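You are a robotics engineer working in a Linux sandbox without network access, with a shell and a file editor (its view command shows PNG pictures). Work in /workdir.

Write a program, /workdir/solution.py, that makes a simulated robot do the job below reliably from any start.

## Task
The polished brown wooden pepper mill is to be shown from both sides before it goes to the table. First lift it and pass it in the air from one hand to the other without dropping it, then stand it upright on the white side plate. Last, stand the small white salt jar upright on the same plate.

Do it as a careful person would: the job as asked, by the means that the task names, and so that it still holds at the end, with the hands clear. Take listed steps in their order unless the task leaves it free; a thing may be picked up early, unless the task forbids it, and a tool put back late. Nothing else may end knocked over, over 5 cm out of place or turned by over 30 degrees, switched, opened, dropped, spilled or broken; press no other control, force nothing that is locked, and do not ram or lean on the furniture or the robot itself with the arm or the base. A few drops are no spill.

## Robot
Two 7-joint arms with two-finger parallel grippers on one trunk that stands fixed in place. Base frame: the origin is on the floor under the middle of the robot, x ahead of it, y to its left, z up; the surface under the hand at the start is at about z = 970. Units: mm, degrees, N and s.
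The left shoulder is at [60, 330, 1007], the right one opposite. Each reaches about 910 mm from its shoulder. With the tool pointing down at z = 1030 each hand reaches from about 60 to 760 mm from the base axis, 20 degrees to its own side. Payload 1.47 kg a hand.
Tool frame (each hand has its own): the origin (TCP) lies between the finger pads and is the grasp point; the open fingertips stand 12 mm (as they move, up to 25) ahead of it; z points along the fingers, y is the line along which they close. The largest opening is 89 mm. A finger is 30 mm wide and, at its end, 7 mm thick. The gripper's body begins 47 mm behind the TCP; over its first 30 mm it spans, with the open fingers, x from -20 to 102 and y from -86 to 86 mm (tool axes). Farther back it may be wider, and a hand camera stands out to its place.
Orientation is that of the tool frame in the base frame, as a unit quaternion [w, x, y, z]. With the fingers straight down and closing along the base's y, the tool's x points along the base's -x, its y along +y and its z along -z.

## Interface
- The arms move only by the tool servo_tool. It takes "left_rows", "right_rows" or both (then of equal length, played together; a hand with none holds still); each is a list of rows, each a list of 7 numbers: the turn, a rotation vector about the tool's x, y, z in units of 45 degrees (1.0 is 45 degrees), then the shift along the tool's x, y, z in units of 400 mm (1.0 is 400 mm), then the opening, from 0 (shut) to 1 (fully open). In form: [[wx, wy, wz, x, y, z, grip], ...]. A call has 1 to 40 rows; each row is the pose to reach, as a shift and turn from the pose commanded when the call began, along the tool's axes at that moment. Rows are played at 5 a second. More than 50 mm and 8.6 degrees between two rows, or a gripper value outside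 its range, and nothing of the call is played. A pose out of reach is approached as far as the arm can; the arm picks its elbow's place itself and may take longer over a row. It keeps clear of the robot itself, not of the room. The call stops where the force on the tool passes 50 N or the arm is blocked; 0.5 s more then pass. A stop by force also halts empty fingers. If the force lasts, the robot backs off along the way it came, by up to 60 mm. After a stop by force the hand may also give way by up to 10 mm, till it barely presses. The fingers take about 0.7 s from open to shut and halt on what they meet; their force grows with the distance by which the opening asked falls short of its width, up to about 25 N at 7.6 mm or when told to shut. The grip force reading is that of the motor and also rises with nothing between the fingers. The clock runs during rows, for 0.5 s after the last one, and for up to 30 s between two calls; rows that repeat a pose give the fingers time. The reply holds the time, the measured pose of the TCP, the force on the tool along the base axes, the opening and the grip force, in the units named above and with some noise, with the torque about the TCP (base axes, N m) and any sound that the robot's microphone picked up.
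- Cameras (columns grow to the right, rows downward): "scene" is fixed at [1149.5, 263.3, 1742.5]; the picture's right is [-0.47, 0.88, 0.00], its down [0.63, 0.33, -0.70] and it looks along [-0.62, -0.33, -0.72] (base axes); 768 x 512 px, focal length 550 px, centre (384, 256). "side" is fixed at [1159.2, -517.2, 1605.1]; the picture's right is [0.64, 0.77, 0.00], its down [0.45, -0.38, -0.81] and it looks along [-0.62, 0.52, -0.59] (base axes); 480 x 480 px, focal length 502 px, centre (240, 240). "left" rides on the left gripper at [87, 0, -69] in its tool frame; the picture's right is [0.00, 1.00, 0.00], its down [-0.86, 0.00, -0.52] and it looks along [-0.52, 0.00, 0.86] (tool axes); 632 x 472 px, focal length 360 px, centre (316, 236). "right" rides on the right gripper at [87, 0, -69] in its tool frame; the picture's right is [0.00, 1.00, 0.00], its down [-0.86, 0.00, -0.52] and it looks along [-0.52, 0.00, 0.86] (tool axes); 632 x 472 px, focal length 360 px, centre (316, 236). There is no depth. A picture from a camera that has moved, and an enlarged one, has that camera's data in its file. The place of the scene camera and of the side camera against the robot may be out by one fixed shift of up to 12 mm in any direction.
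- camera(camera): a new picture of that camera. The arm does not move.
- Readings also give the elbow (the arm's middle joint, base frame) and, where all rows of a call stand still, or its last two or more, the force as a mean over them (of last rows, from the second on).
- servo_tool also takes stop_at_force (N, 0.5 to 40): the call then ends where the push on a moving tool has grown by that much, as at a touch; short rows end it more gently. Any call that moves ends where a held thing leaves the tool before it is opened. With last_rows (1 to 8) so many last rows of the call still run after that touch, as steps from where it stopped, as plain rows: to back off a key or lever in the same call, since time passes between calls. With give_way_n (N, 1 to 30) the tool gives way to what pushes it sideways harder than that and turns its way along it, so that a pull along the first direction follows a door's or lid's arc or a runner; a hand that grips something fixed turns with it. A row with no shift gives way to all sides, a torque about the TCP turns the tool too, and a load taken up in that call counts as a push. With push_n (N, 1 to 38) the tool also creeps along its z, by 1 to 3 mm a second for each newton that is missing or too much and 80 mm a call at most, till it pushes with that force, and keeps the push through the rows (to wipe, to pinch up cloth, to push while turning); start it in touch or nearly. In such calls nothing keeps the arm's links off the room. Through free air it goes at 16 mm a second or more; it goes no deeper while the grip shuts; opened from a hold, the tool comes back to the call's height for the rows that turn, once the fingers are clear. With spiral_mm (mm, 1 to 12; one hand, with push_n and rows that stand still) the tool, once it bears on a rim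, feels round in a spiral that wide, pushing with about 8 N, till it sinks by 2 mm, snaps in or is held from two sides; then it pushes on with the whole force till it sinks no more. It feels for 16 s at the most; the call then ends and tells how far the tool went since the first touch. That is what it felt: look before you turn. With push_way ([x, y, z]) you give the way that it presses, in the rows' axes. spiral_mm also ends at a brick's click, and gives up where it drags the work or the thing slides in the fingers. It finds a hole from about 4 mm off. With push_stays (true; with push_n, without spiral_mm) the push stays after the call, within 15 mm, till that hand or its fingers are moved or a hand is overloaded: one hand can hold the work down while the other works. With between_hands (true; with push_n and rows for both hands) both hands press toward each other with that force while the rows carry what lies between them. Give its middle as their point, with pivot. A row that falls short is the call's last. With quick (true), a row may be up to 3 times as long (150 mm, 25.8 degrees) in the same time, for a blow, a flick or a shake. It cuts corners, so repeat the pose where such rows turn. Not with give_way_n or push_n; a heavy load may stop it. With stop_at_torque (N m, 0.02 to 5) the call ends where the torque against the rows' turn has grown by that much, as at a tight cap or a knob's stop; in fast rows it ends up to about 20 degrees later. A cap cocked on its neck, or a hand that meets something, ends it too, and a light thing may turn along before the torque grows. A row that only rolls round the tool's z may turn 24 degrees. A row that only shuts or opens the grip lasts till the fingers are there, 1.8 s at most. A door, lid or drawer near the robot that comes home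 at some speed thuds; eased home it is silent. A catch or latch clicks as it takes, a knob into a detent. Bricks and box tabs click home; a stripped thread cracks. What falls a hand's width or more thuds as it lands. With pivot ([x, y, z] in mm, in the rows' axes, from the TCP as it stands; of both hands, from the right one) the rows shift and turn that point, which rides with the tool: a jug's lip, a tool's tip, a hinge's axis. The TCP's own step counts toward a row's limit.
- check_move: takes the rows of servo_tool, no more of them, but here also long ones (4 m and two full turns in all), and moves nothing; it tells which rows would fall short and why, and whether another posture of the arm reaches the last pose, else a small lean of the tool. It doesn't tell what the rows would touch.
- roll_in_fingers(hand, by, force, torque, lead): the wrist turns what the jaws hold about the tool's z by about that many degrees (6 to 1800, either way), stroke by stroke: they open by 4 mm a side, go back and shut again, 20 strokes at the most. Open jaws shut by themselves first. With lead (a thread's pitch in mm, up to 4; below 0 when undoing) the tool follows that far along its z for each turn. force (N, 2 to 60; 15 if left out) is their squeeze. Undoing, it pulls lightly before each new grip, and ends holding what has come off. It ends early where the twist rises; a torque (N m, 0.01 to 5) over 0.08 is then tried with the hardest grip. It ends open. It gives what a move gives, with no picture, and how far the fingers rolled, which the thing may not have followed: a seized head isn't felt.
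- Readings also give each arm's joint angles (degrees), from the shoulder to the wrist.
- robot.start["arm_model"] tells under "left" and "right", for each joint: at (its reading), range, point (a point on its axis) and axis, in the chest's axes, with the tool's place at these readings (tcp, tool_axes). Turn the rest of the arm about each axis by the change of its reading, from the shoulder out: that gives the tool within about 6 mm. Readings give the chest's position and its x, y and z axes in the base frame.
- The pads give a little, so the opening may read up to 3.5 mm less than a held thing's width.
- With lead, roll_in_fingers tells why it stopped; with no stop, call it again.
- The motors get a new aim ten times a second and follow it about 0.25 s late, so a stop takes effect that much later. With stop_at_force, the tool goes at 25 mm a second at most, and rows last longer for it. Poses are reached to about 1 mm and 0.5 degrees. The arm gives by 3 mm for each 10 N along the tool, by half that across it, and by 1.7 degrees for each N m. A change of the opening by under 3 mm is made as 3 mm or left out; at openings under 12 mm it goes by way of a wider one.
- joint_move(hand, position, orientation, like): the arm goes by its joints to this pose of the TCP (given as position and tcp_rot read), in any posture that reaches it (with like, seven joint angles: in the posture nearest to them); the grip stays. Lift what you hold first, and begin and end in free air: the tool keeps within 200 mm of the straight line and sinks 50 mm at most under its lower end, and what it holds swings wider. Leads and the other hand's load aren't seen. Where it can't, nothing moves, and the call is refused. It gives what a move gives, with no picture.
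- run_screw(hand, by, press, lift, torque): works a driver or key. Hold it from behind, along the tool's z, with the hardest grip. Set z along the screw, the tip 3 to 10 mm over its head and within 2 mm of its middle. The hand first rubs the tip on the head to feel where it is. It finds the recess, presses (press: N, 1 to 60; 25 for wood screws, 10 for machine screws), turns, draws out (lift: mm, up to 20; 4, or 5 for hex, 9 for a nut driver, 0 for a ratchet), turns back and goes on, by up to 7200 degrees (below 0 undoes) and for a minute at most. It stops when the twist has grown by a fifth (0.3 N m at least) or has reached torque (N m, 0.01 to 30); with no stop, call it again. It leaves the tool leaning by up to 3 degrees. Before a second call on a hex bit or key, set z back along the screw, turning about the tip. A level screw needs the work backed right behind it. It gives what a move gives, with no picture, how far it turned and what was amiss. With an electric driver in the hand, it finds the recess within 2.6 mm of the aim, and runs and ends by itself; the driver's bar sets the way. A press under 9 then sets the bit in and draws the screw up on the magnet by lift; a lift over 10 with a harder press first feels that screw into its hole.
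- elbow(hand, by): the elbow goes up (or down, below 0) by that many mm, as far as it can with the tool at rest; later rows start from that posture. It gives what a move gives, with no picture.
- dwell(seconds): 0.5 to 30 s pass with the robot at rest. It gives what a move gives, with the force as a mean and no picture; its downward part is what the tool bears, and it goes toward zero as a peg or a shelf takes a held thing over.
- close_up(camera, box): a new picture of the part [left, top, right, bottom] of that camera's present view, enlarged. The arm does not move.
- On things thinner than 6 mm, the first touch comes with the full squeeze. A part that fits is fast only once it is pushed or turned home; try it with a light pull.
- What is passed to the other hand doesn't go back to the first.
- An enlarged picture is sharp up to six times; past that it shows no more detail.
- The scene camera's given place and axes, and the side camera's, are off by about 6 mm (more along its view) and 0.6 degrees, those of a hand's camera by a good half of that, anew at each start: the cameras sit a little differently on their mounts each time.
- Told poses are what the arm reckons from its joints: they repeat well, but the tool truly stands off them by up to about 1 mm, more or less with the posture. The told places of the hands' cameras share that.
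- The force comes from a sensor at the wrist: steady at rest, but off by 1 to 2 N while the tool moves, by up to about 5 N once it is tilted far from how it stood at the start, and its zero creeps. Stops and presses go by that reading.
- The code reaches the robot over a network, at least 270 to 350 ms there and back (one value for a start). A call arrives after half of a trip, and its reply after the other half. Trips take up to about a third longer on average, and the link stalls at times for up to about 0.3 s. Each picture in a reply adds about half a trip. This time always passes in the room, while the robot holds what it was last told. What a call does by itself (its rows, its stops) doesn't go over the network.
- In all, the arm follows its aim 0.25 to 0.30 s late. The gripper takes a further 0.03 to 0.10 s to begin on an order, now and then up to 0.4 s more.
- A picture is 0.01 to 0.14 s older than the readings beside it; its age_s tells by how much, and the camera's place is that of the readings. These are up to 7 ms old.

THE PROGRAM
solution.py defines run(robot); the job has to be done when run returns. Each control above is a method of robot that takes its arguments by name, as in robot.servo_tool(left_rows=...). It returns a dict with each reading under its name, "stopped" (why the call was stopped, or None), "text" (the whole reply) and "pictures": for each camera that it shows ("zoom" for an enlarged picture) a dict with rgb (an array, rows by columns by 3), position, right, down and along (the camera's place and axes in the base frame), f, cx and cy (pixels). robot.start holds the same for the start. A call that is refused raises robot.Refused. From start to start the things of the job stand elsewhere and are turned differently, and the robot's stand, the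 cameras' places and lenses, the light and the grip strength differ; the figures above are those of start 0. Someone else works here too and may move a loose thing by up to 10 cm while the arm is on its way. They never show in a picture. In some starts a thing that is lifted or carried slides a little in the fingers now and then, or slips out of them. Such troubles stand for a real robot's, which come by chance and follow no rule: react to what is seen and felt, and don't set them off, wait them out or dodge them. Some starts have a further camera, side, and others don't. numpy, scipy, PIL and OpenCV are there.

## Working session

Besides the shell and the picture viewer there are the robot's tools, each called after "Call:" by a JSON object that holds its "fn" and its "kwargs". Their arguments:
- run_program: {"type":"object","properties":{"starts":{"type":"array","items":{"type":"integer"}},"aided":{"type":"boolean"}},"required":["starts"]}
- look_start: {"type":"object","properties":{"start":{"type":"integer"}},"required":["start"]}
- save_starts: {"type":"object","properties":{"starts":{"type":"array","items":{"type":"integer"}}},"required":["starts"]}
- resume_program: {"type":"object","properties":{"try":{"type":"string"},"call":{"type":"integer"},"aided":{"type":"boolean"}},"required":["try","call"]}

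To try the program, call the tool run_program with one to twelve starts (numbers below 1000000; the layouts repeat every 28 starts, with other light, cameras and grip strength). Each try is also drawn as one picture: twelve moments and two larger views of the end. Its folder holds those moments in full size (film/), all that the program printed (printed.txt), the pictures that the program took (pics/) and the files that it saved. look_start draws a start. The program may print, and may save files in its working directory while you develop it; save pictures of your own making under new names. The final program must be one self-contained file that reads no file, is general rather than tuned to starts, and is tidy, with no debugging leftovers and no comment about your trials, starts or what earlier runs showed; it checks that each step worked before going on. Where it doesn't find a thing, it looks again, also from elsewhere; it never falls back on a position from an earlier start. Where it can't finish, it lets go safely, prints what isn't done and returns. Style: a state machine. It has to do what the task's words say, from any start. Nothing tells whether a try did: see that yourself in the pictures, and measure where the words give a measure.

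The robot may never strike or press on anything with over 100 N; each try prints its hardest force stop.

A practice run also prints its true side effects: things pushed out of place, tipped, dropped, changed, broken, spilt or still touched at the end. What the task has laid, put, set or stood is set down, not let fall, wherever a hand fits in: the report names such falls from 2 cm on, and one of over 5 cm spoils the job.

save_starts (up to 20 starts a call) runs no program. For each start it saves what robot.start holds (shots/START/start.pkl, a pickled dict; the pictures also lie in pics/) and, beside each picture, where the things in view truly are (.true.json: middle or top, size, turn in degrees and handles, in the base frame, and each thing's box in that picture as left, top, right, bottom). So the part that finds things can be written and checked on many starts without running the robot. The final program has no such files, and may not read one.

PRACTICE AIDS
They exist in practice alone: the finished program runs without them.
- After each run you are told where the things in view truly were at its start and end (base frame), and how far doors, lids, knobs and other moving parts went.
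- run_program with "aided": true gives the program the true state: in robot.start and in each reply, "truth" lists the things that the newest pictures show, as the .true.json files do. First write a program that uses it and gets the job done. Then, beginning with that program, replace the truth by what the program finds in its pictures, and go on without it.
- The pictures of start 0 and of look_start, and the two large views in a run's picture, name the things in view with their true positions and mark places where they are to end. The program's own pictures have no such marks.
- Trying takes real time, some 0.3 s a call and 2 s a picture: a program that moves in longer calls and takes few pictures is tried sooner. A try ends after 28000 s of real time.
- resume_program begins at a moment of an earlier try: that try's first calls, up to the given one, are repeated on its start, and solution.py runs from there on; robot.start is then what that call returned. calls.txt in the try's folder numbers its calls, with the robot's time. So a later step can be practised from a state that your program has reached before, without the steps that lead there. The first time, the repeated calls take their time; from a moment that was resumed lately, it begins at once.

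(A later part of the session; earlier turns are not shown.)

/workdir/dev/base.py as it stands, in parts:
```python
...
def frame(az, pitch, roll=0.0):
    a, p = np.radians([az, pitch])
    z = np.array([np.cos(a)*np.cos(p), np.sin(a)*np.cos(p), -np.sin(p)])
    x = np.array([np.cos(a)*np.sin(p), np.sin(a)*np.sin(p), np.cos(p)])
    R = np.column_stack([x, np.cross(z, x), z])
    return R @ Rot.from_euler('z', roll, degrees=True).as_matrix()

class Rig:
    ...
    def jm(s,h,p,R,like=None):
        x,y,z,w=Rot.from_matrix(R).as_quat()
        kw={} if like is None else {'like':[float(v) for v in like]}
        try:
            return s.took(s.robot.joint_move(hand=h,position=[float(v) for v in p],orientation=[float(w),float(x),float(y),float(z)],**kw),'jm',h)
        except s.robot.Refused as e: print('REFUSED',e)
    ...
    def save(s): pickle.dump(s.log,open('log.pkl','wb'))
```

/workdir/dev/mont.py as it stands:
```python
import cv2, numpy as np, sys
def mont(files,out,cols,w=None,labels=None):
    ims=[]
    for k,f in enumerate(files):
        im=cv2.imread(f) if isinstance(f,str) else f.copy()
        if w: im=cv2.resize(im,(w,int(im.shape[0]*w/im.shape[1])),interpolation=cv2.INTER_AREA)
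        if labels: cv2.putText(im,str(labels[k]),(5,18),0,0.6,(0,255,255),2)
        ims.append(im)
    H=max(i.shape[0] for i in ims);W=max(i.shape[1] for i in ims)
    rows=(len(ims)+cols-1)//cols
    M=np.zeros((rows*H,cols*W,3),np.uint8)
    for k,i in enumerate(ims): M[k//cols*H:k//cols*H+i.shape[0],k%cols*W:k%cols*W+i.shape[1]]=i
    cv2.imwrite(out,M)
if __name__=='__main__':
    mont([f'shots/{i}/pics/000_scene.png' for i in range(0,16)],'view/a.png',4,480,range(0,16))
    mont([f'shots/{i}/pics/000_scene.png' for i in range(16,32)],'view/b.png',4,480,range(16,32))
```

View /workdir/view/a.png

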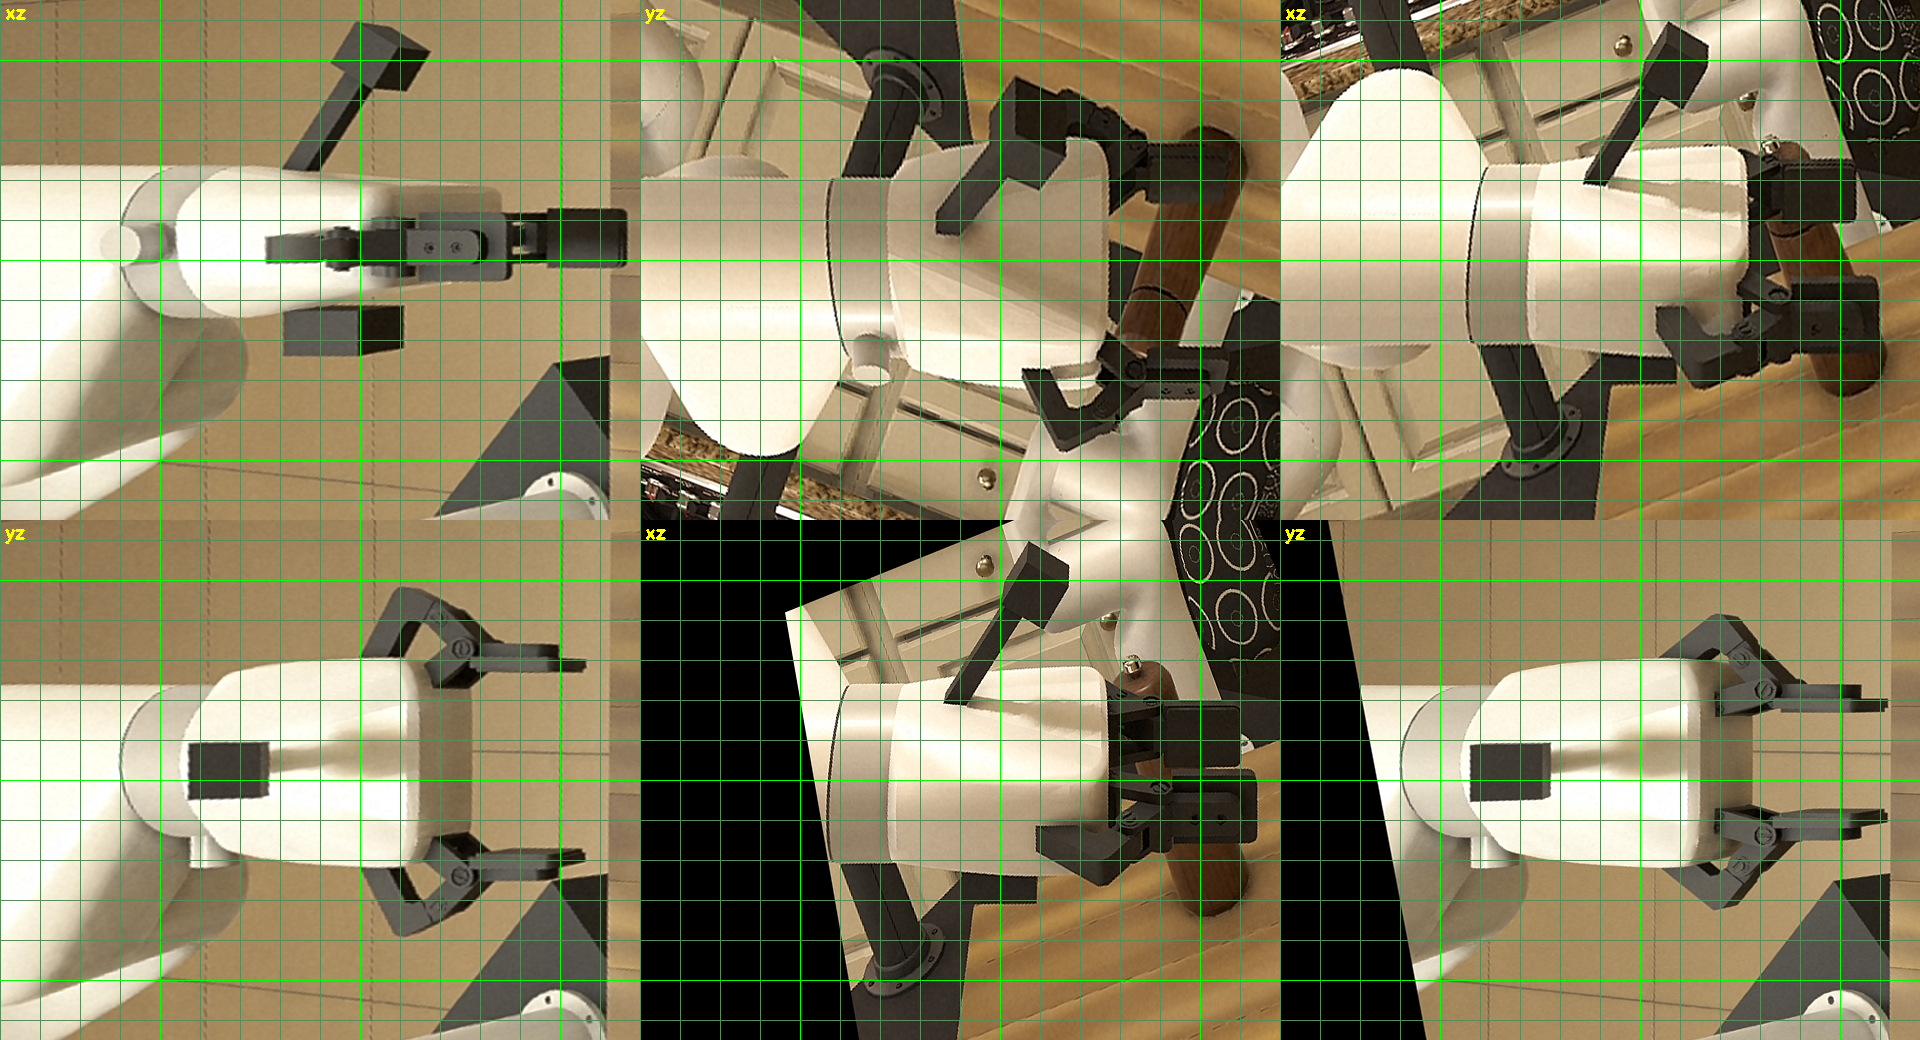

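```bash
cd /workdir; cat > dev/kin.py <<'E'
import numpy as np
from scipy.spatial.transform import Rotation as Rot
def unit(v):
    v=np.asarray(v,float); return v/np.maximum(np.linalg.norm(v,axis=-1,keepdims=True),1e-9)
def beads(a,b,r0,r1,n):
    return np.linspace(np.r_[a,r0],np.r_[b,r1],n)
def hand_spheres(width):
    y=width/2+26; ahead=np.sqrt(55**2-(y-35)**2)-42
    parts=[beads([0,0,-245],[0,0,-140],41,39,5),
       beads([94,0,-81],[94,0,-81],20,20,1), beads([42,0,-119],[76,0,-97],9,9,4), beads([-41,0,-117],[-41,0,-99],21,21,2)]
    for s in (-1,1):
        parts+=[beads([0,s*18,-125],[0,s*32,-66],34,23,4), beads([0,s*42,-165],[0,s*42,-165],14,14,1),beads([0,s*10,-67],[0,s*10,-67],23,23,1),
          beads([0,s*52,-88],[0,s*(y+5),-68+ahead],11,13,3), beads([0,s*(y-2),-52+ahead],[0,s*(width/2+7),-36+ahead],12,13,3)]
        for x in (-9,0,9): parts.append(beads([x,s*(width/2+6),-22+ahead],[x,s*(width/2+6),6+ahead],7,7,4))
    return np.vstack(parts)
class Arm:
    def __init__(s,start,side):
        m=start['arm_model'][side]; c=np.array(start['chest position'])
        s.at=np.radians(m['at']); s.lim=np.radians(m['range']); s.pt=np.array(m['point'])+c; s.ax=unit(m['axis'])
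        s.tcp=np.array(m['tcp'])+c; s.R0=Rot.from_matrix(np.array(m['tool_axes']).T).as_matrix()
        s.K=np.array([np.cross(np.eye(3),a) for a in s.ax]); s.KK=s.K@s.K
    def fk(s,q):
        d=np.atleast_2d(q)-s.at; n=len(d)
        R=np.broadcast_to(np.eye(3),(n,3,3)); t=np.zeros((n,3)); P=[];A=[]
        for j in range(7):
            P.append(R@s.pt[j]+t); A.append(R@s.ax[j])
            R=R@(np.eye(3)+np.sin(d[:,j,None,None])*s.K[j]+(1-np.cos(d[:,j,None,None]))*s.KK[j]); t=P[-1]-R@s.pt[j]
        return R@s.tcp+t,R@s.R0,np.stack(P,1),np.stack(A,1)
    def spheres(s,q,width=89):
        p,R,P,A=s.fk(q); p,R,P,A=p[0],R[0],P[0],A[0]
        S,U,E,W,F=P[1],P[2],P[3],P[5],P[6]; z=R[:,2]
        a5=A[4]*np.sign(A[4]@(W-E)); k=W-a5*342.5
        out=[beads(S-[0,0,260],S,50,50,6),beads(S,S+A[1]*70,50,50,2),beads(S+A[1]*60,S+(U-S)*.35+A[1]*50,48,48,2),beads(S+(U-S)*.35,U,48,48,5),
          beads(E-A[3]*65,E+A[3]*10,48,48,3),beads(E-A[3]*55,k+a5*80-A[3]*20,45,45,2),beads(k+a5*80,k+a5*200,45,45,4),beads(k+a5*220+A[5]*15,W+A[5]*55,42,38,4),beads(W,F-z*97,42,42,3),beads(W,F-z*40,42,40,3)]
        h=hand_spheres(width); out.append(np.c_[h[:,:3]@R.T+p,h[:,3]])
        return np.vstack(out)
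E
cat > dev/ov2.py <<'E'
import pickle,sys,cv2,numpy as np
sys.path.insert(0,'dev')
from mont import mont
from kin import *
def proj(pic,P):
    d=np.asarray(P)-pic['position']; z=d@pic['along']
    return np.stack([pic['cx']+pic['f']*(d@pic['right'])/z, pic['cy']+pic['f']*(d@pic['down'])/z],-1),z
def draw(pic,st,r):
    im=pic['rgb'][...,::-1].copy()
    for h in('left','right'):
        a=Arm(st,h); S=a.spheres(np.radians(r[h+'_joint angles']),r[h+'_grip_width']); uv,z=proj(pic,S[:,:3])
        m=np.zeros(im.shape[:2],np.uint8)
        for (u,v),zz,rr in zip(uv,z,S[:,3]):
            if zz>50: cv2.circle(m,(int(u),int(v)),int(rr*pic['f']/zz),255,-1)
        cs,_=cv2.findContours(m,cv2.RETR_LIST,cv2.CHAIN_APPROX_NONE); cv2.drawContours(im,cs,-1,(0,255,0) if h=='left' else (255,0,255),1)
    return im
if __name__=='__main__':
    ims=[]
    for i in (26,12,8,19):
        st=pickle.load(open(f'shots/{i}/start.pkl','rb')); ims.append(draw(st['pictures']['scene'],st,st))
    st=pickle.load(open(f'shots/0/start.pkl','rb'))
    L=pickle.load(open('runs/003_start0/log.pkl','rb'))
    Z=[r for t,r in L if t=='zoom']
    for k in (5,8): ims.append(draw(Z[k]['pictures']['zoom'],st,Z[k]))
    a=Arm(st,'right')
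    for t,r in L:
        if t in('go','jm'): print(a.fk(np.radians(r['right_joint angles']))[0][0]-r['right_position'])
    mont(ims,'view/a.png',3,640)
E
python3 dev/ov2.py
```

```text
[-0.05080418  0.43445649 -0.07949939]
[-0.19429593 -0.44558761  0.73901234]
[ 0.10683231 -0.89587029  0.96047733]
[-0.24443926 -0.26167113  0.41481808]
[ 0.23502297 -1.045951    0.29463735]
```

View /workdir/view/a.png

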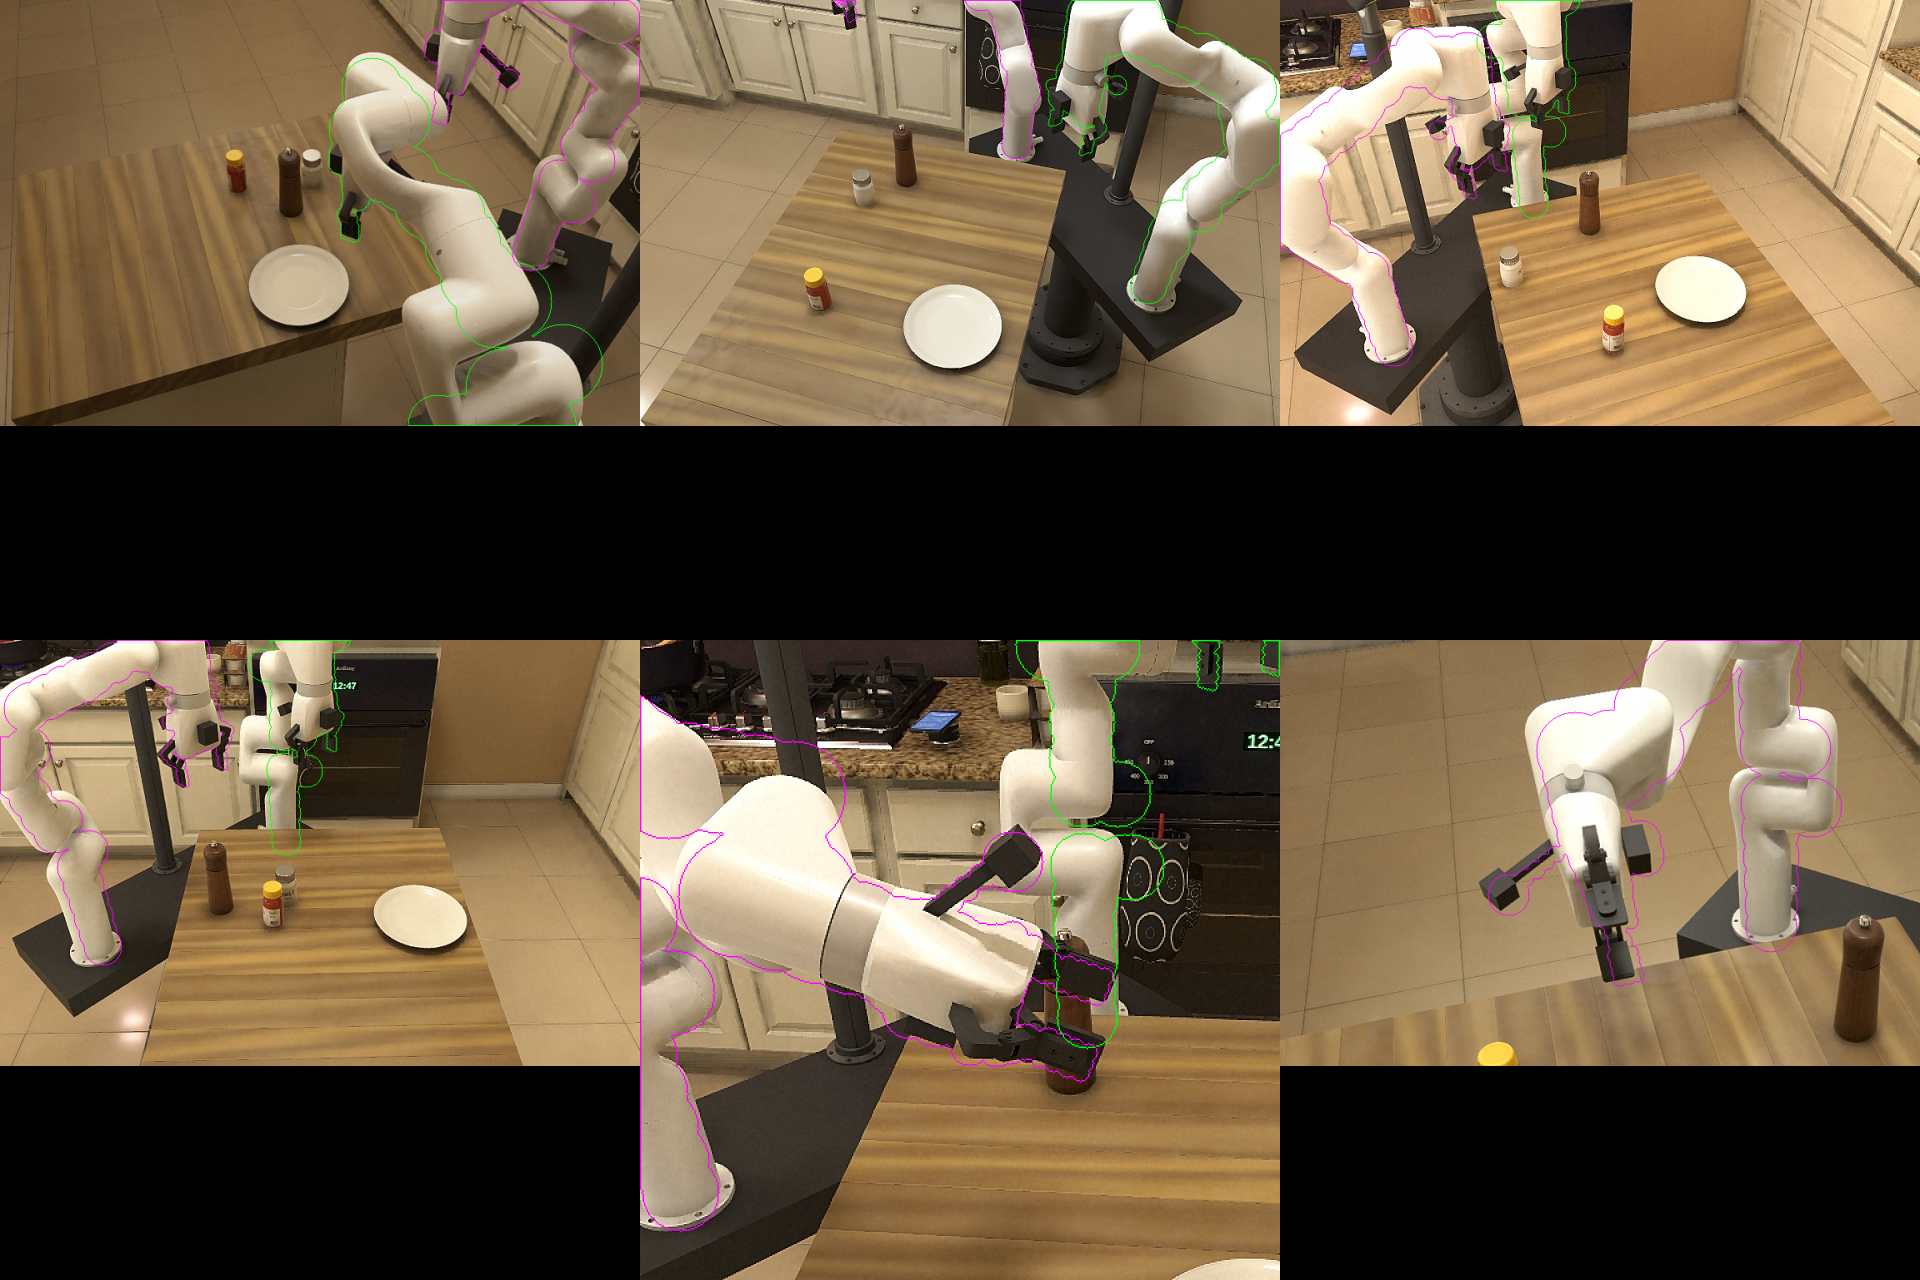

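```bash
cd /workdir; python3 - <<'E'
s=open('dev/kin.py').read()
s=s.replace("s.at=np.radians","s.sign=1 if side=='right' else -1; s.at=np.radians")
s=s.replace("a5=A[4]*np.sign","A=A*s.sign; a5=A[4]*np.sign")
s=s.replace("beads(k+a5*220+A[5]*15,W+A[5]*55,42,38,4),beads(W,F-z*97,42,42,3)","beads(k+a5*220-A[5]*25,W-A[5]*55,40,42,4),beads(W,F-z*110,44,44,3)")
open('dev/kin.py','w').write(s)
E
python3 dev/ov2.py >/dev/null
cat > dev/prof.py <<'E'
import pickle,sys,cv2,numpy as np
sys.path.insert(0,'dev')
from mont import mont
L=pickle.load(open('runs/003_start0/log.pkl','rb'))
Z=[r['pictures']['zoom'] for t,r in L if t=='zoom']
def proj(pic,P):
    d=np.asarray(P)-pic['position']; z=d@pic['along']
    return np.stack([pic['cx']+pic['f']*(d@pic['right'])/z, pic['cy']+pic['f']*(d@pic['down'])/z],-1)
ims=[]
for k,c,H,s in [(1,(440,9),200,4),(0,(440,9),200,4),(2,(703,170),100,8)]:
    pic=Z[k]; c=np.array([*c,970.]); d=pic['position']-c; print(np.degrees(np.arctan2(d[2]-H/2,np.hypot(*d[:2])))); d[2]=0; d/=np.linalg.norm(d); t=np.cross([0,0,1],d)
    a,b=np.meshgrid(np.arange(-H*.25,H*.25,1/s),np.arange(H*1.1,-H*.3,-1/s))
    uv=proj(pic,c+a[...,None]*t+b[...,None]*[0,0,1]).astype(np.float32)
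    im=cv2.remap(pic['rgb'][...,::-1],uv[...,0]-.5,uv[...,1]-.5,cv2.INTER_CUBIC)
    for z in range(-30,H+11,10): 
        y=int((H*1.1-z)*s); cv2.line(im,(0,y),(400,y),(90,200,90),1); cv2.putText(im,str(z),(2,y),0,.4,(255,255,255))
    for x in range(-40,41,10): cv2.line(im,(int((x+H*.25)*s),0),(int((x+H*.25)*s),2000),(90,200,90),1)
    ims.append(im)
mont(ims,'view/b.png',3)
E
python3 dev/prof.py
```

```text
30.98334624020112
41.74153471391474
35.34994709068558
```

View /workdir/view/a.png

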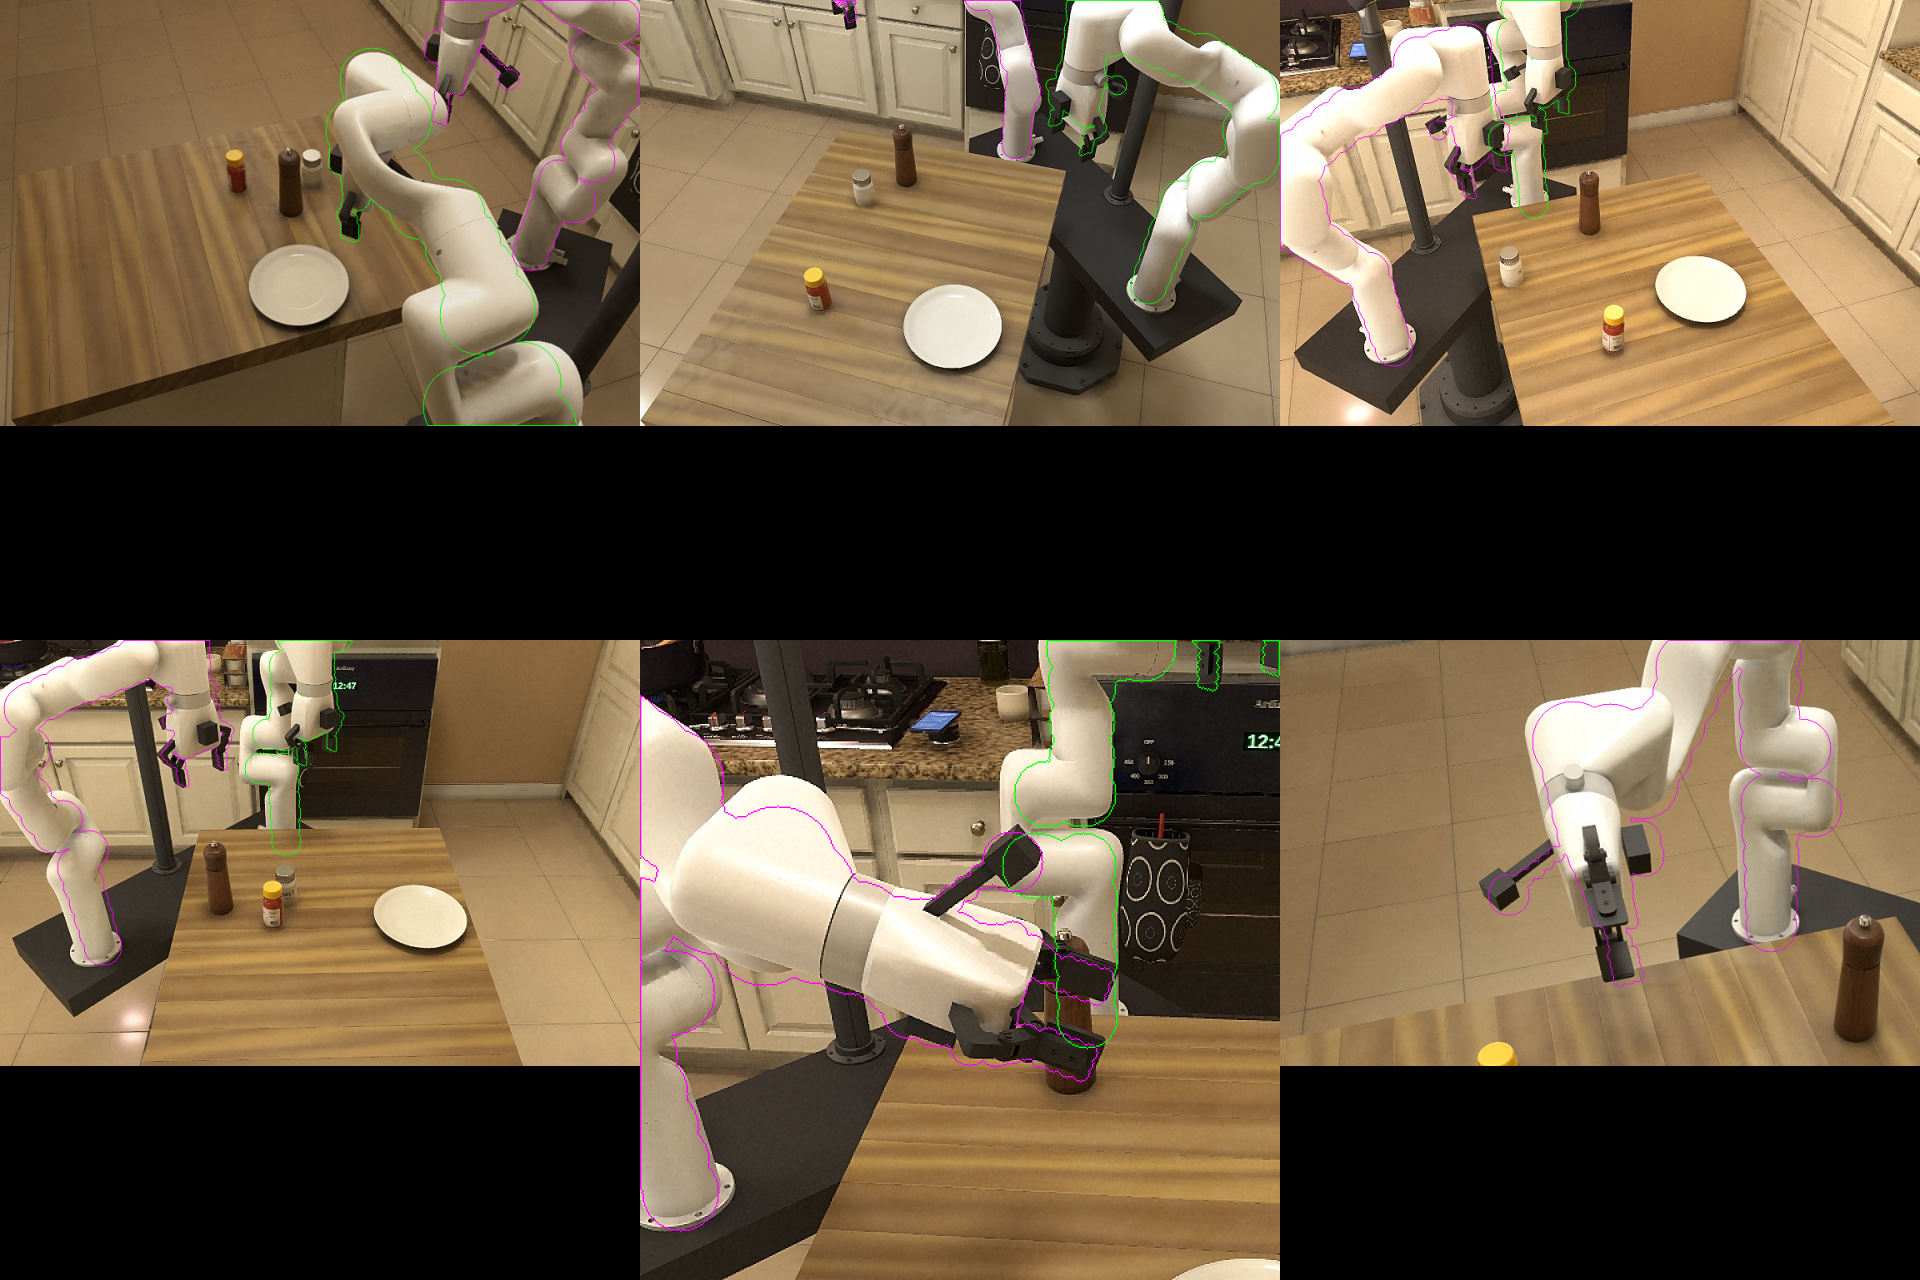

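View /workdir/view/b.png

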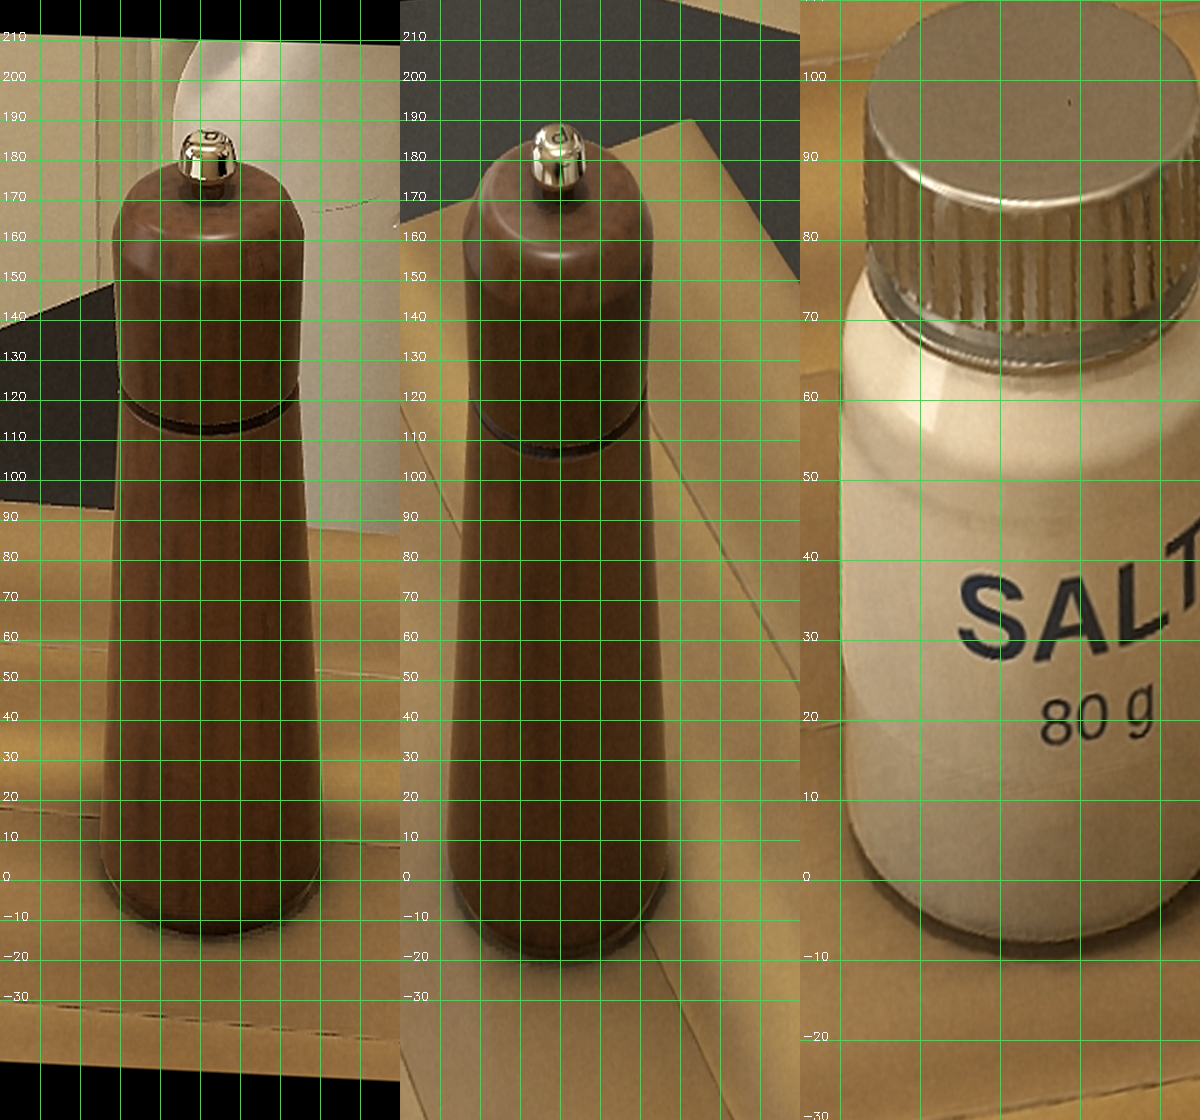

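```bash
cd /workdir; cat > dev/pairs.py <<'E'
import sys; sys.path.insert(0,'dev')
from kin import *
from base import frame
MILL=np.array([(0,26),(5,27.5),(122,22),(156,23.7),(165,18.5),(168,12),(170,7),(178,7),(180,4)])
def dist_to(profile,P):
    rho=np.hypot(P[:,0],P[:,1]); hs=np.arange(0,profile[-1,0]+.1,1); rs=np.interp(hs,*profile.T)
    return np.sqrt(np.maximum(rho[:,None]-rs,0)**2+(P[:,2,None]-hs)**2).min(1)
def hand(h,az,pitch,roll,w,depth=3):
    R=frame(az,pitch,roll); S=hand_spheres(w); return np.c_[(S[:,:3]-[0,0,depth])@R.T+[0,0,h],S[:,3]]
def gap(A,B): return (np.linalg.norm(A[:,None,:3]-B[None,:,:3],axis=2)-A[:,None,3]-B[None,:,3]).min()
print('own clearance (body+camera)')
for h in (60,70,80,90,100,110,120,130,140,145,150):
    out=[]
    for ph in (0,10,15,20,25,30,35,45,60,75,90):
        S=hand_spheres(47); keep=(S[:,2]<-55)&(np.abs(S[:,1])<40); H=hand(h,0,ph,0,47)[keep]
        out.append((dist_to(MILL,H[:,:3])-H[:,3]).min())
    print(h,np.round(out))
for h2,p2 in ((70,10),(80,10),(80,15),(90,15),(90,20)):
  for h1,p1,r1 in ((135,0,0),(135,15,0),(135,30,0),(142,15,0),(142,30,0),(142,45,0),(142,60,0),(142,90,0),(142,45,180),(142,60,180),(142,90,180)):
    print('low',h2,p2,'high',h1,p1,r1,np.round([min(gap(hand(h1,0,p1,r1,w1),hand(h2,d,p2,0,w2)) for w1,w2 in((47,89),(47,50),(80,50))) for d in (90,105,120,135,150,165,180)]))
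E
python3 dev/pairs.py
```

```text
own clearance (body+camera)
60 [ 23.  22.  17.  11.   4.  -0.  -9. -13.  -9. -23. -25.]
70 [ 23.  23.  22.  16.  11.   4.  -1.  -4.  -9. -23. -23.]
80 [ 24.  23.  22.  21.  17.  12.   7.   5. -10. -23. -23.]
90 [ 24.  24.  23.  21.  19.  16.  13.   5. -10. -23. -23.]
100 [ 25.  24.  23.  21.  19.  16.  12.   4.  -9. -20. -22.]
110 [ 25.  25.  23.  21.  18.  15.  12.   4.  -5. -11. -19.]
120 [ 26.  24.  22.  20.  18.  15.  12.   7.   1.  -6. -11.]
130 [25. 24. 22. 20. 18. 16. 14. 12.  8.  1. -2.]
140 [25. 23. 22. 21. 20. 19. 19. 17. 14.  9.  8.]
145 [25. 23. 22. 22. 22. 22. 21. 21. 17. 14. 13.]
150 [24. 23. 23. 23. 24. 24. 24. 24. 21. 18. 17.]
low 70 10 high 135 0 0 [12. 12. 17. 23. 28. 31. 31.]
low 70 10 high 135 15 0 [11. 13. 17. 24. 29. 28. 27.]
low 70 10 high 135 30 0 [ 7. 14. 19. 24. 27. 25. 25.]
low 70 10 high 142 15 0 [ 5.  8. 12. 20. 24. 31. 34.]
low 70 10 high 142 30 0 [ 3.  8. 13. 21. 27. 32. 32.]
low 70 10 high 142 45 0 [-1.  6. 14. 22. 30. 30. 31.]
low 70 10 high 142 60 0 [-8.  3. 12. 22. 30. 30. 32.]
low 70 10 high 142 90 0 [-19. -12.   2.  13.  24.  20.  16.]
low 70 10 high 142 45 180 [-1.  6. 14. 22. 30. 30. 31.]
low 70 10 high 142 60 180 [-8.  3. 12. 22. 30. 30. 32.]
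low 70 10 high 142 90 180 [-19. -12.   2.  13.  24.  30.  31.]
low 80 10 high 135 0 0 [11. 11. 13. 16. 21. 21. 21.]
low 80 10 high 135 15 0 [10. 10. 13. 16. 20. 18. 17.]
low 80 10 high 135 30 0 [10. 10. 13. 17. 17. 15. 15.]
low 80 10 high 142 15 0 [13. 16. 19. 21. 26. 25. 24.]
low 80 10 high 142 30 0 [ 9. 16. 19. 22. 24. 22. 22.]
low 80 10 high 142 45 0 [ 3. 13. 19. 23. 21. 21. 22.]
low 80 10 high 142 60 0 [-7.  8. 17. 22. 20. 21. 22.]
low 80 10 high 142 90 0 [-25. -14.   1.  12.  19.  12.   8.]
low 80 10 high 142 45 180 [ 3. 13. 19. 23. 21. 21. 22.]
low 80 10 high 142 60 180 [-7.  8. 17. 22. 20. 21. 22.]
low 80 10 high 142 90 180 [-25. -14.   1.  12.  19.  23.  21.]
low 80 15 high 135 0 0 [ 5.  5.  8. 11. 18. 20. 20.]
low 80 15 high 135 15 0 [ 5.  5.  8. 11. 17. 17. 16.]
low 80 15 high 135 30 0 [ 5.  5.  8. 12. 15. 14. 14.]
low 80 15 high 142 15 0 [10. 10. 13. 16. 23. 24. 23.]
low 80 15 high 142 30 0 [10. 10. 13. 17. 22. 21. 21.]
low 80 15 high 142 45 0 [ 4. 11. 14. 19. 20. 19. 20.]
low 80 15 high 142 60 0 [-7.  6. 15. 20. 19. 19. 21.]
low 80 15 high 142 90 0 [-25. -16.  -5.   2.  10.  14.  10.]
low 80 15 high 142 45 180 [ 4. 11. 14. 19. 20. 19. 20.]
low 80 15 high 142 60 180 [-7.  6. 15. 20. 19. 19. 21.]
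low 80 15 high 142 90 180 [-25. -16.  -5.   2.  10.  14.  13.]
low 90 15 high 135 0 0 [-4. -2.  1.  5.  8. 10. 10.]
low 90 15 high 135 15 0 [-2. -2.  2.  6.  7.  8.  6.]
low 90 15 high 135 30 0 [-2. -2.  2.  7.  6.  5.  4.]
low 90 15 high 142 15 0 [ 3.  2.  6.  9. 14. 14. 13.]
low 90 15 high 142 30 0 [ 3.  2.  6. 11. 12. 11. 11.]
low 90 15 high 142 45 0 [ 3.  3.  7. 12. 11. 10. 11.]
low 90 15 high 142 60 0 [-2.  5.  8. 11. 10.  9. 12.]
low 90 15 high 142 90 0 [-31. -18.  -9.  -1.   7.   8.   4.]
low 90 15 high 142 45 180 [ 3.  3.  7. 12. 11. 10. 11.]
low 90 15 high 142 60 180 [-2.  5.  8. 11. 10.  9. 12.]
low 90 15 high 142 90 180 [-31. -18.  -9.  -1.   7.   5.   3.]
low 90 20 high 135 0 0 [-9. -7. -3.  1.  5.  8.  9.]
low 90 20 high 135 15 0 [-7. -7. -2.  2.  4.  5.  5.]
low 90 20 high 135 30 0 [-6. -7. -2.  3.  4.  4.  3.]
low 90 20 high 142 15 0 [-3. -3.  1.  5. 11. 12. 12.]
low 90 20 high 142 30 0 [-2. -3.  2.  6. 10. 10. 10.]
low 90 20 high 142 45 0 [-3. -2.  2.  8.  9.  9.  9.]
low 90 20 high 142 60 0 [-5. -0.  3.  7.  9.  8. 11.]
low 90 20 high 142 90 0 [-28. -25. -18. -10.  -1.   3.   5.]
low 90 20 high 142 45 180 [-3. -2.  2.  8.  9.  9.  9.]
low 90 20 high 142 60 180 [-5. -0.  3.  7.  9.  8. 11.]
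low 90 20 high 142 90 180 [-28. -25. -18. -10.  -1.  -2.  -4.]
```

```bash
cd /workdir; cat >> dev/kin.py <<'E'
    def jac(s,q):
        p,R,P,A=s.fk(q)
        return p,R,np.concatenate([np.cross(A,p[:,None]-P)/300,A],2).transpose(0,2,1)
    def ik(s,q,p,R,iters=40,pull=0.0,rest=None):
        q=np.array(np.atleast_2d(q),float)
        for it in range(iters):
            pc,Rc,J=s.jac(q)
            e=np.c_[(p-pc)/300,Rot.from_matrix(R@Rc.transpose(0,2,1)).as_rotvec()]
            Ji=J.transpose(0,2,1)@np.linalg.inv(J@J.transpose(0,2,1)+1e-3*np.eye(6))
            dq=(Ji@e[...,None])[...,0]
            if pull and it==0:
                v=(rest-q)*pull; dq+=v-(Ji@(J@v[...,None]))[...,0]
            dq*=np.minimum(1,0.4/np.maximum(np.abs(dq).max(1,keepdims=True),1e-9))
            q=np.clip(q+dq,s.lim[:,0],s.lim[:,1])
        pc,Rc,J=s.jac(q)
        err=np.linalg.norm(p-pc,axis=1)+300*Rot.from_matrix(R@Rc.transpose(0,2,1)).magnitude()
        return q,err,np.linalg.svd(J,compute_uv=False)[:,-1]
E
cat > dev/t1.py <<'E'
import sys,pickle; sys.path.insert(0,'dev')
from kin import *
from base import frame
st=pickle.load(open('shots/0/start.pkl','rb'))
def track(a,q,p1,R1,n=20,**kw):
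    p0,R0,_,_=a.fk(q); rv=Rot.from_matrix(R0[0].T@R1).as_rotvec(); sm=9
    for k in range(1,n+1):
        q,e,s=a.ik(q,p0+(np.array(p1)-p0)*k/n,R0[0]@Rot.from_rotvec(rv*k/n).as_matrix(),4,**kw); sm=min(sm,s[0])
    return q,e,round(float(sm),3)
if __name__=='__main__':
    a=Arm(st,'right'); L=Arm(st,'left')
    q,e,s=track(a,np.radians([4.1,-11.3,-3.4,84.7,-1,76.6,.6]),[680,-150,1230],frame(45,20)); print(np.degrees(q),e,s,'real 18.9, 0.5, -9.4, 101.4, 72.2, 34.8, -82.3')
    q,e,s=track(L,L.at,[350,330,1330],L.R0); print(np.degrees(q),e,s,'real 40.8, -13.9, -27.6, 63.2, -8.0, 128.9, -171.2')
    q0=np.radians([0,-20,0,60,0,40,0])
    for nm,arm,way in [('Lpick',L,[([400,50,1300],frame(-40,45)),([440,9,1110],frame(-40,45)),([440,9,1250],frame(-40,45)),([520,0,1250],frame(-75,45))]),
        ('Rrecv',a,[([490,-120,1250],frame(60,30)),([490,-120,1220],frame(75,15)),([520,0,1188],frame(75,15)),([700,-100,1220],frame(20,15)),([860,-100,1200],frame(16,15)),([860,-100,1057],frame(16,15))])]:
        q=q0
        for p,R in way:
            q,e,s=track(arm,q,p,R); print(nm,p,np.degrees(q),e,s,'low',(lambda S:(S[13:,2]-S[13:,3]).min().round()-970)(arm.spheres(q[0])))
E
python3 dev/t1.py
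```

```text
[[ 23.6   0.5 -14.2 101.5  72.2  35.1 -82.2]] [0.] 0.29 real 18.9, 0.5, -9.4, 101.4, 72.2, 34.8, -82.3
[[  41.6  -14.   -27.9   63.4   -8.4  128.8 -170.9]] [0.] 0.225 real 40.8, -13.9, -27.6, 63.2, -8.0, 128.9, -171.2
Lpick [400, 50, 1300] [[ 21.5 -32.9  10.9 111.5  12.9  56.4  -9.6]] [0.] 0.243 low 195.0
Lpick [440, 9, 1110] [[ 23.5 -25.8  15.9 137.8  16.6  22.7 -11.9]] [0.] 0.306 low 122.0
Lpick [440, 9, 1250] [[ 20.5 -25.5  14.9 114.6  12.3  45.5  -8.4]] [0.] 0.314 low 211.0
Lpick [520, 0, 1250] [[ 28.9  -2.7  -5.   89.9  36.9  65.9 -58.4]] [0.] 0.336 low 234.0
Rrecv [490, -120, 1250] [[ 53.3 -33.5 -29.2 123.   28.3  39.9 -53.2]] [0.] 0.255 low 194.0
Rrecv [490, -120, 1220] [[ 73.6 -42.1 -50.  127.9  43.2  39.1 -82. ]] [0.] 0.389 low 171.0
Rrecv [520, 0, 1188] [[ 99.6 -30.3 -62.1 121.3  57.8  25.8 -92. ]] [0.] 0.311 low 183.0
Rrecv [700, -100, 1220] [[ 175.    -6.6 -152.7  104.5   60.9  -12.   -60.7]] [135.7] 0.021 low 188.0
Rrecv [860, -100, 1200] [[ 175.   -26.6 -175.    85.    19.6   -7.9  -17.3]] [387.] 0.025 low 161.0
Rrecv [860, -100, 1057] [[ 175.   -48.8 -146.6   73.9   41.8  -23.2  -61.2]] [152.1] 0.135 low 27.0
```

```bash
cd /workdir; cat > dev/e2.py <<'E'
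def run(robot):
    g=Rig(robot)
    a=Arm(robot.start,'right')
    try:
        q=np.radians([10,-20,-30,110,70,40,30]); p,R,_,_=a.fk(q); print(p)
        g.jm('right',p[0],R[0],like=np.degrees(q))
    finally: g.save()
E
cat dev/base.py dev/kin.py dev/e2.py > solution.py
```

```text
(no output)
```

Call:
{"fn": "run_program", "kwargs": {"starts": [8], "aided": true}}

```text
start 8: the program ran to its end; ended at 4 s after 1 calls; force stops 0; side effects: none; picture: runs/004_start8/film.png
truly, at the start (base frame, mm): pepper mill middle [429.0, 58.0, 1060.0], turned 15.0 degrees; side plate middle [750.0, -28.0, 980.0], turned 150.0 degrees; salt jar middle [356.0, -184.0, 1013.0], turned 116.0 degrees; lid middle [356.0, -184.0, 1051.0], turned 116.0 degrees; lid middle [641.0, -245.0, 1064.0], turned -45.0 degrees; spice jar middle [641.0, -245.0, 1020.0], turned -45.0 degrees
truly, at the end (base frame, mm): pepper mill middle [429.0, 58.0, 1060.0], turned 15.0 degrees; side plate middle [750.0, -28.0, 980.0], turned 150.0 degrees; salt jar middle [356.0, -184.0, 1013.0], turned 116.0 degrees; lid middle [356.0, -184.0, 1051.0], turned 116.0 degrees; lid middle [641.0, -245.0, 1064.0], turned -45.0 degrees; spice jar middle [641.0, -245.0, 1020.0], turned -45.0 degrees
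[[ 588.3 -464.9 1331.6]]
jm right t 4.2 p [588.1, -465.3, 1331.2] q [-15.7, -16.8, -10.8, 109.5, 78.4, 47.5, 27.4] F [0.9, -0.1, -4.5] M [0.25, -0.6, 0.06] w 88.8 0.0 stop None []
```

View /workdir/runs/004_start8/film.png

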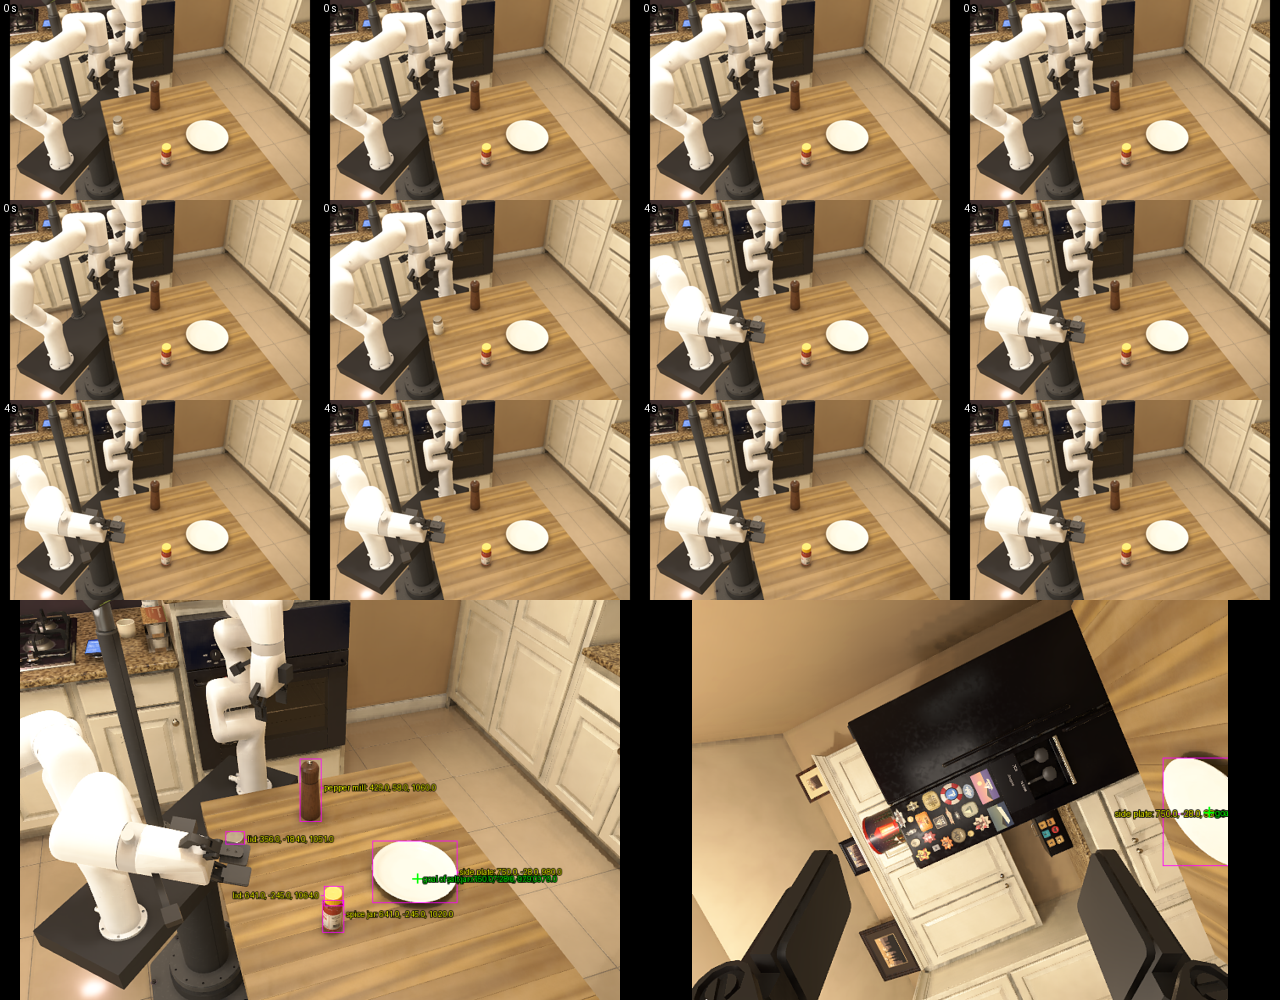

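```bash
cd /workdir; ls runs/004_start8/film; python3 -c "
import pickle
s=pickle.load(open('shots/8/start.pkl','rb')); print(s['right_joint angles'], s['right_position'])"
```

```text
00_0s.png
01_0s.png
02_0s.png
03_0s.png
04_0s.png
05_0s.png
06_4s.png
07_4s.png
08_4s.png
09_4s.png
10_4s.png
11_4s.png
[84.2, -26.9, -33.6, 81.2, -16.9, 120.6, -135.4] [332.1, -207.5, 1279.4]
```

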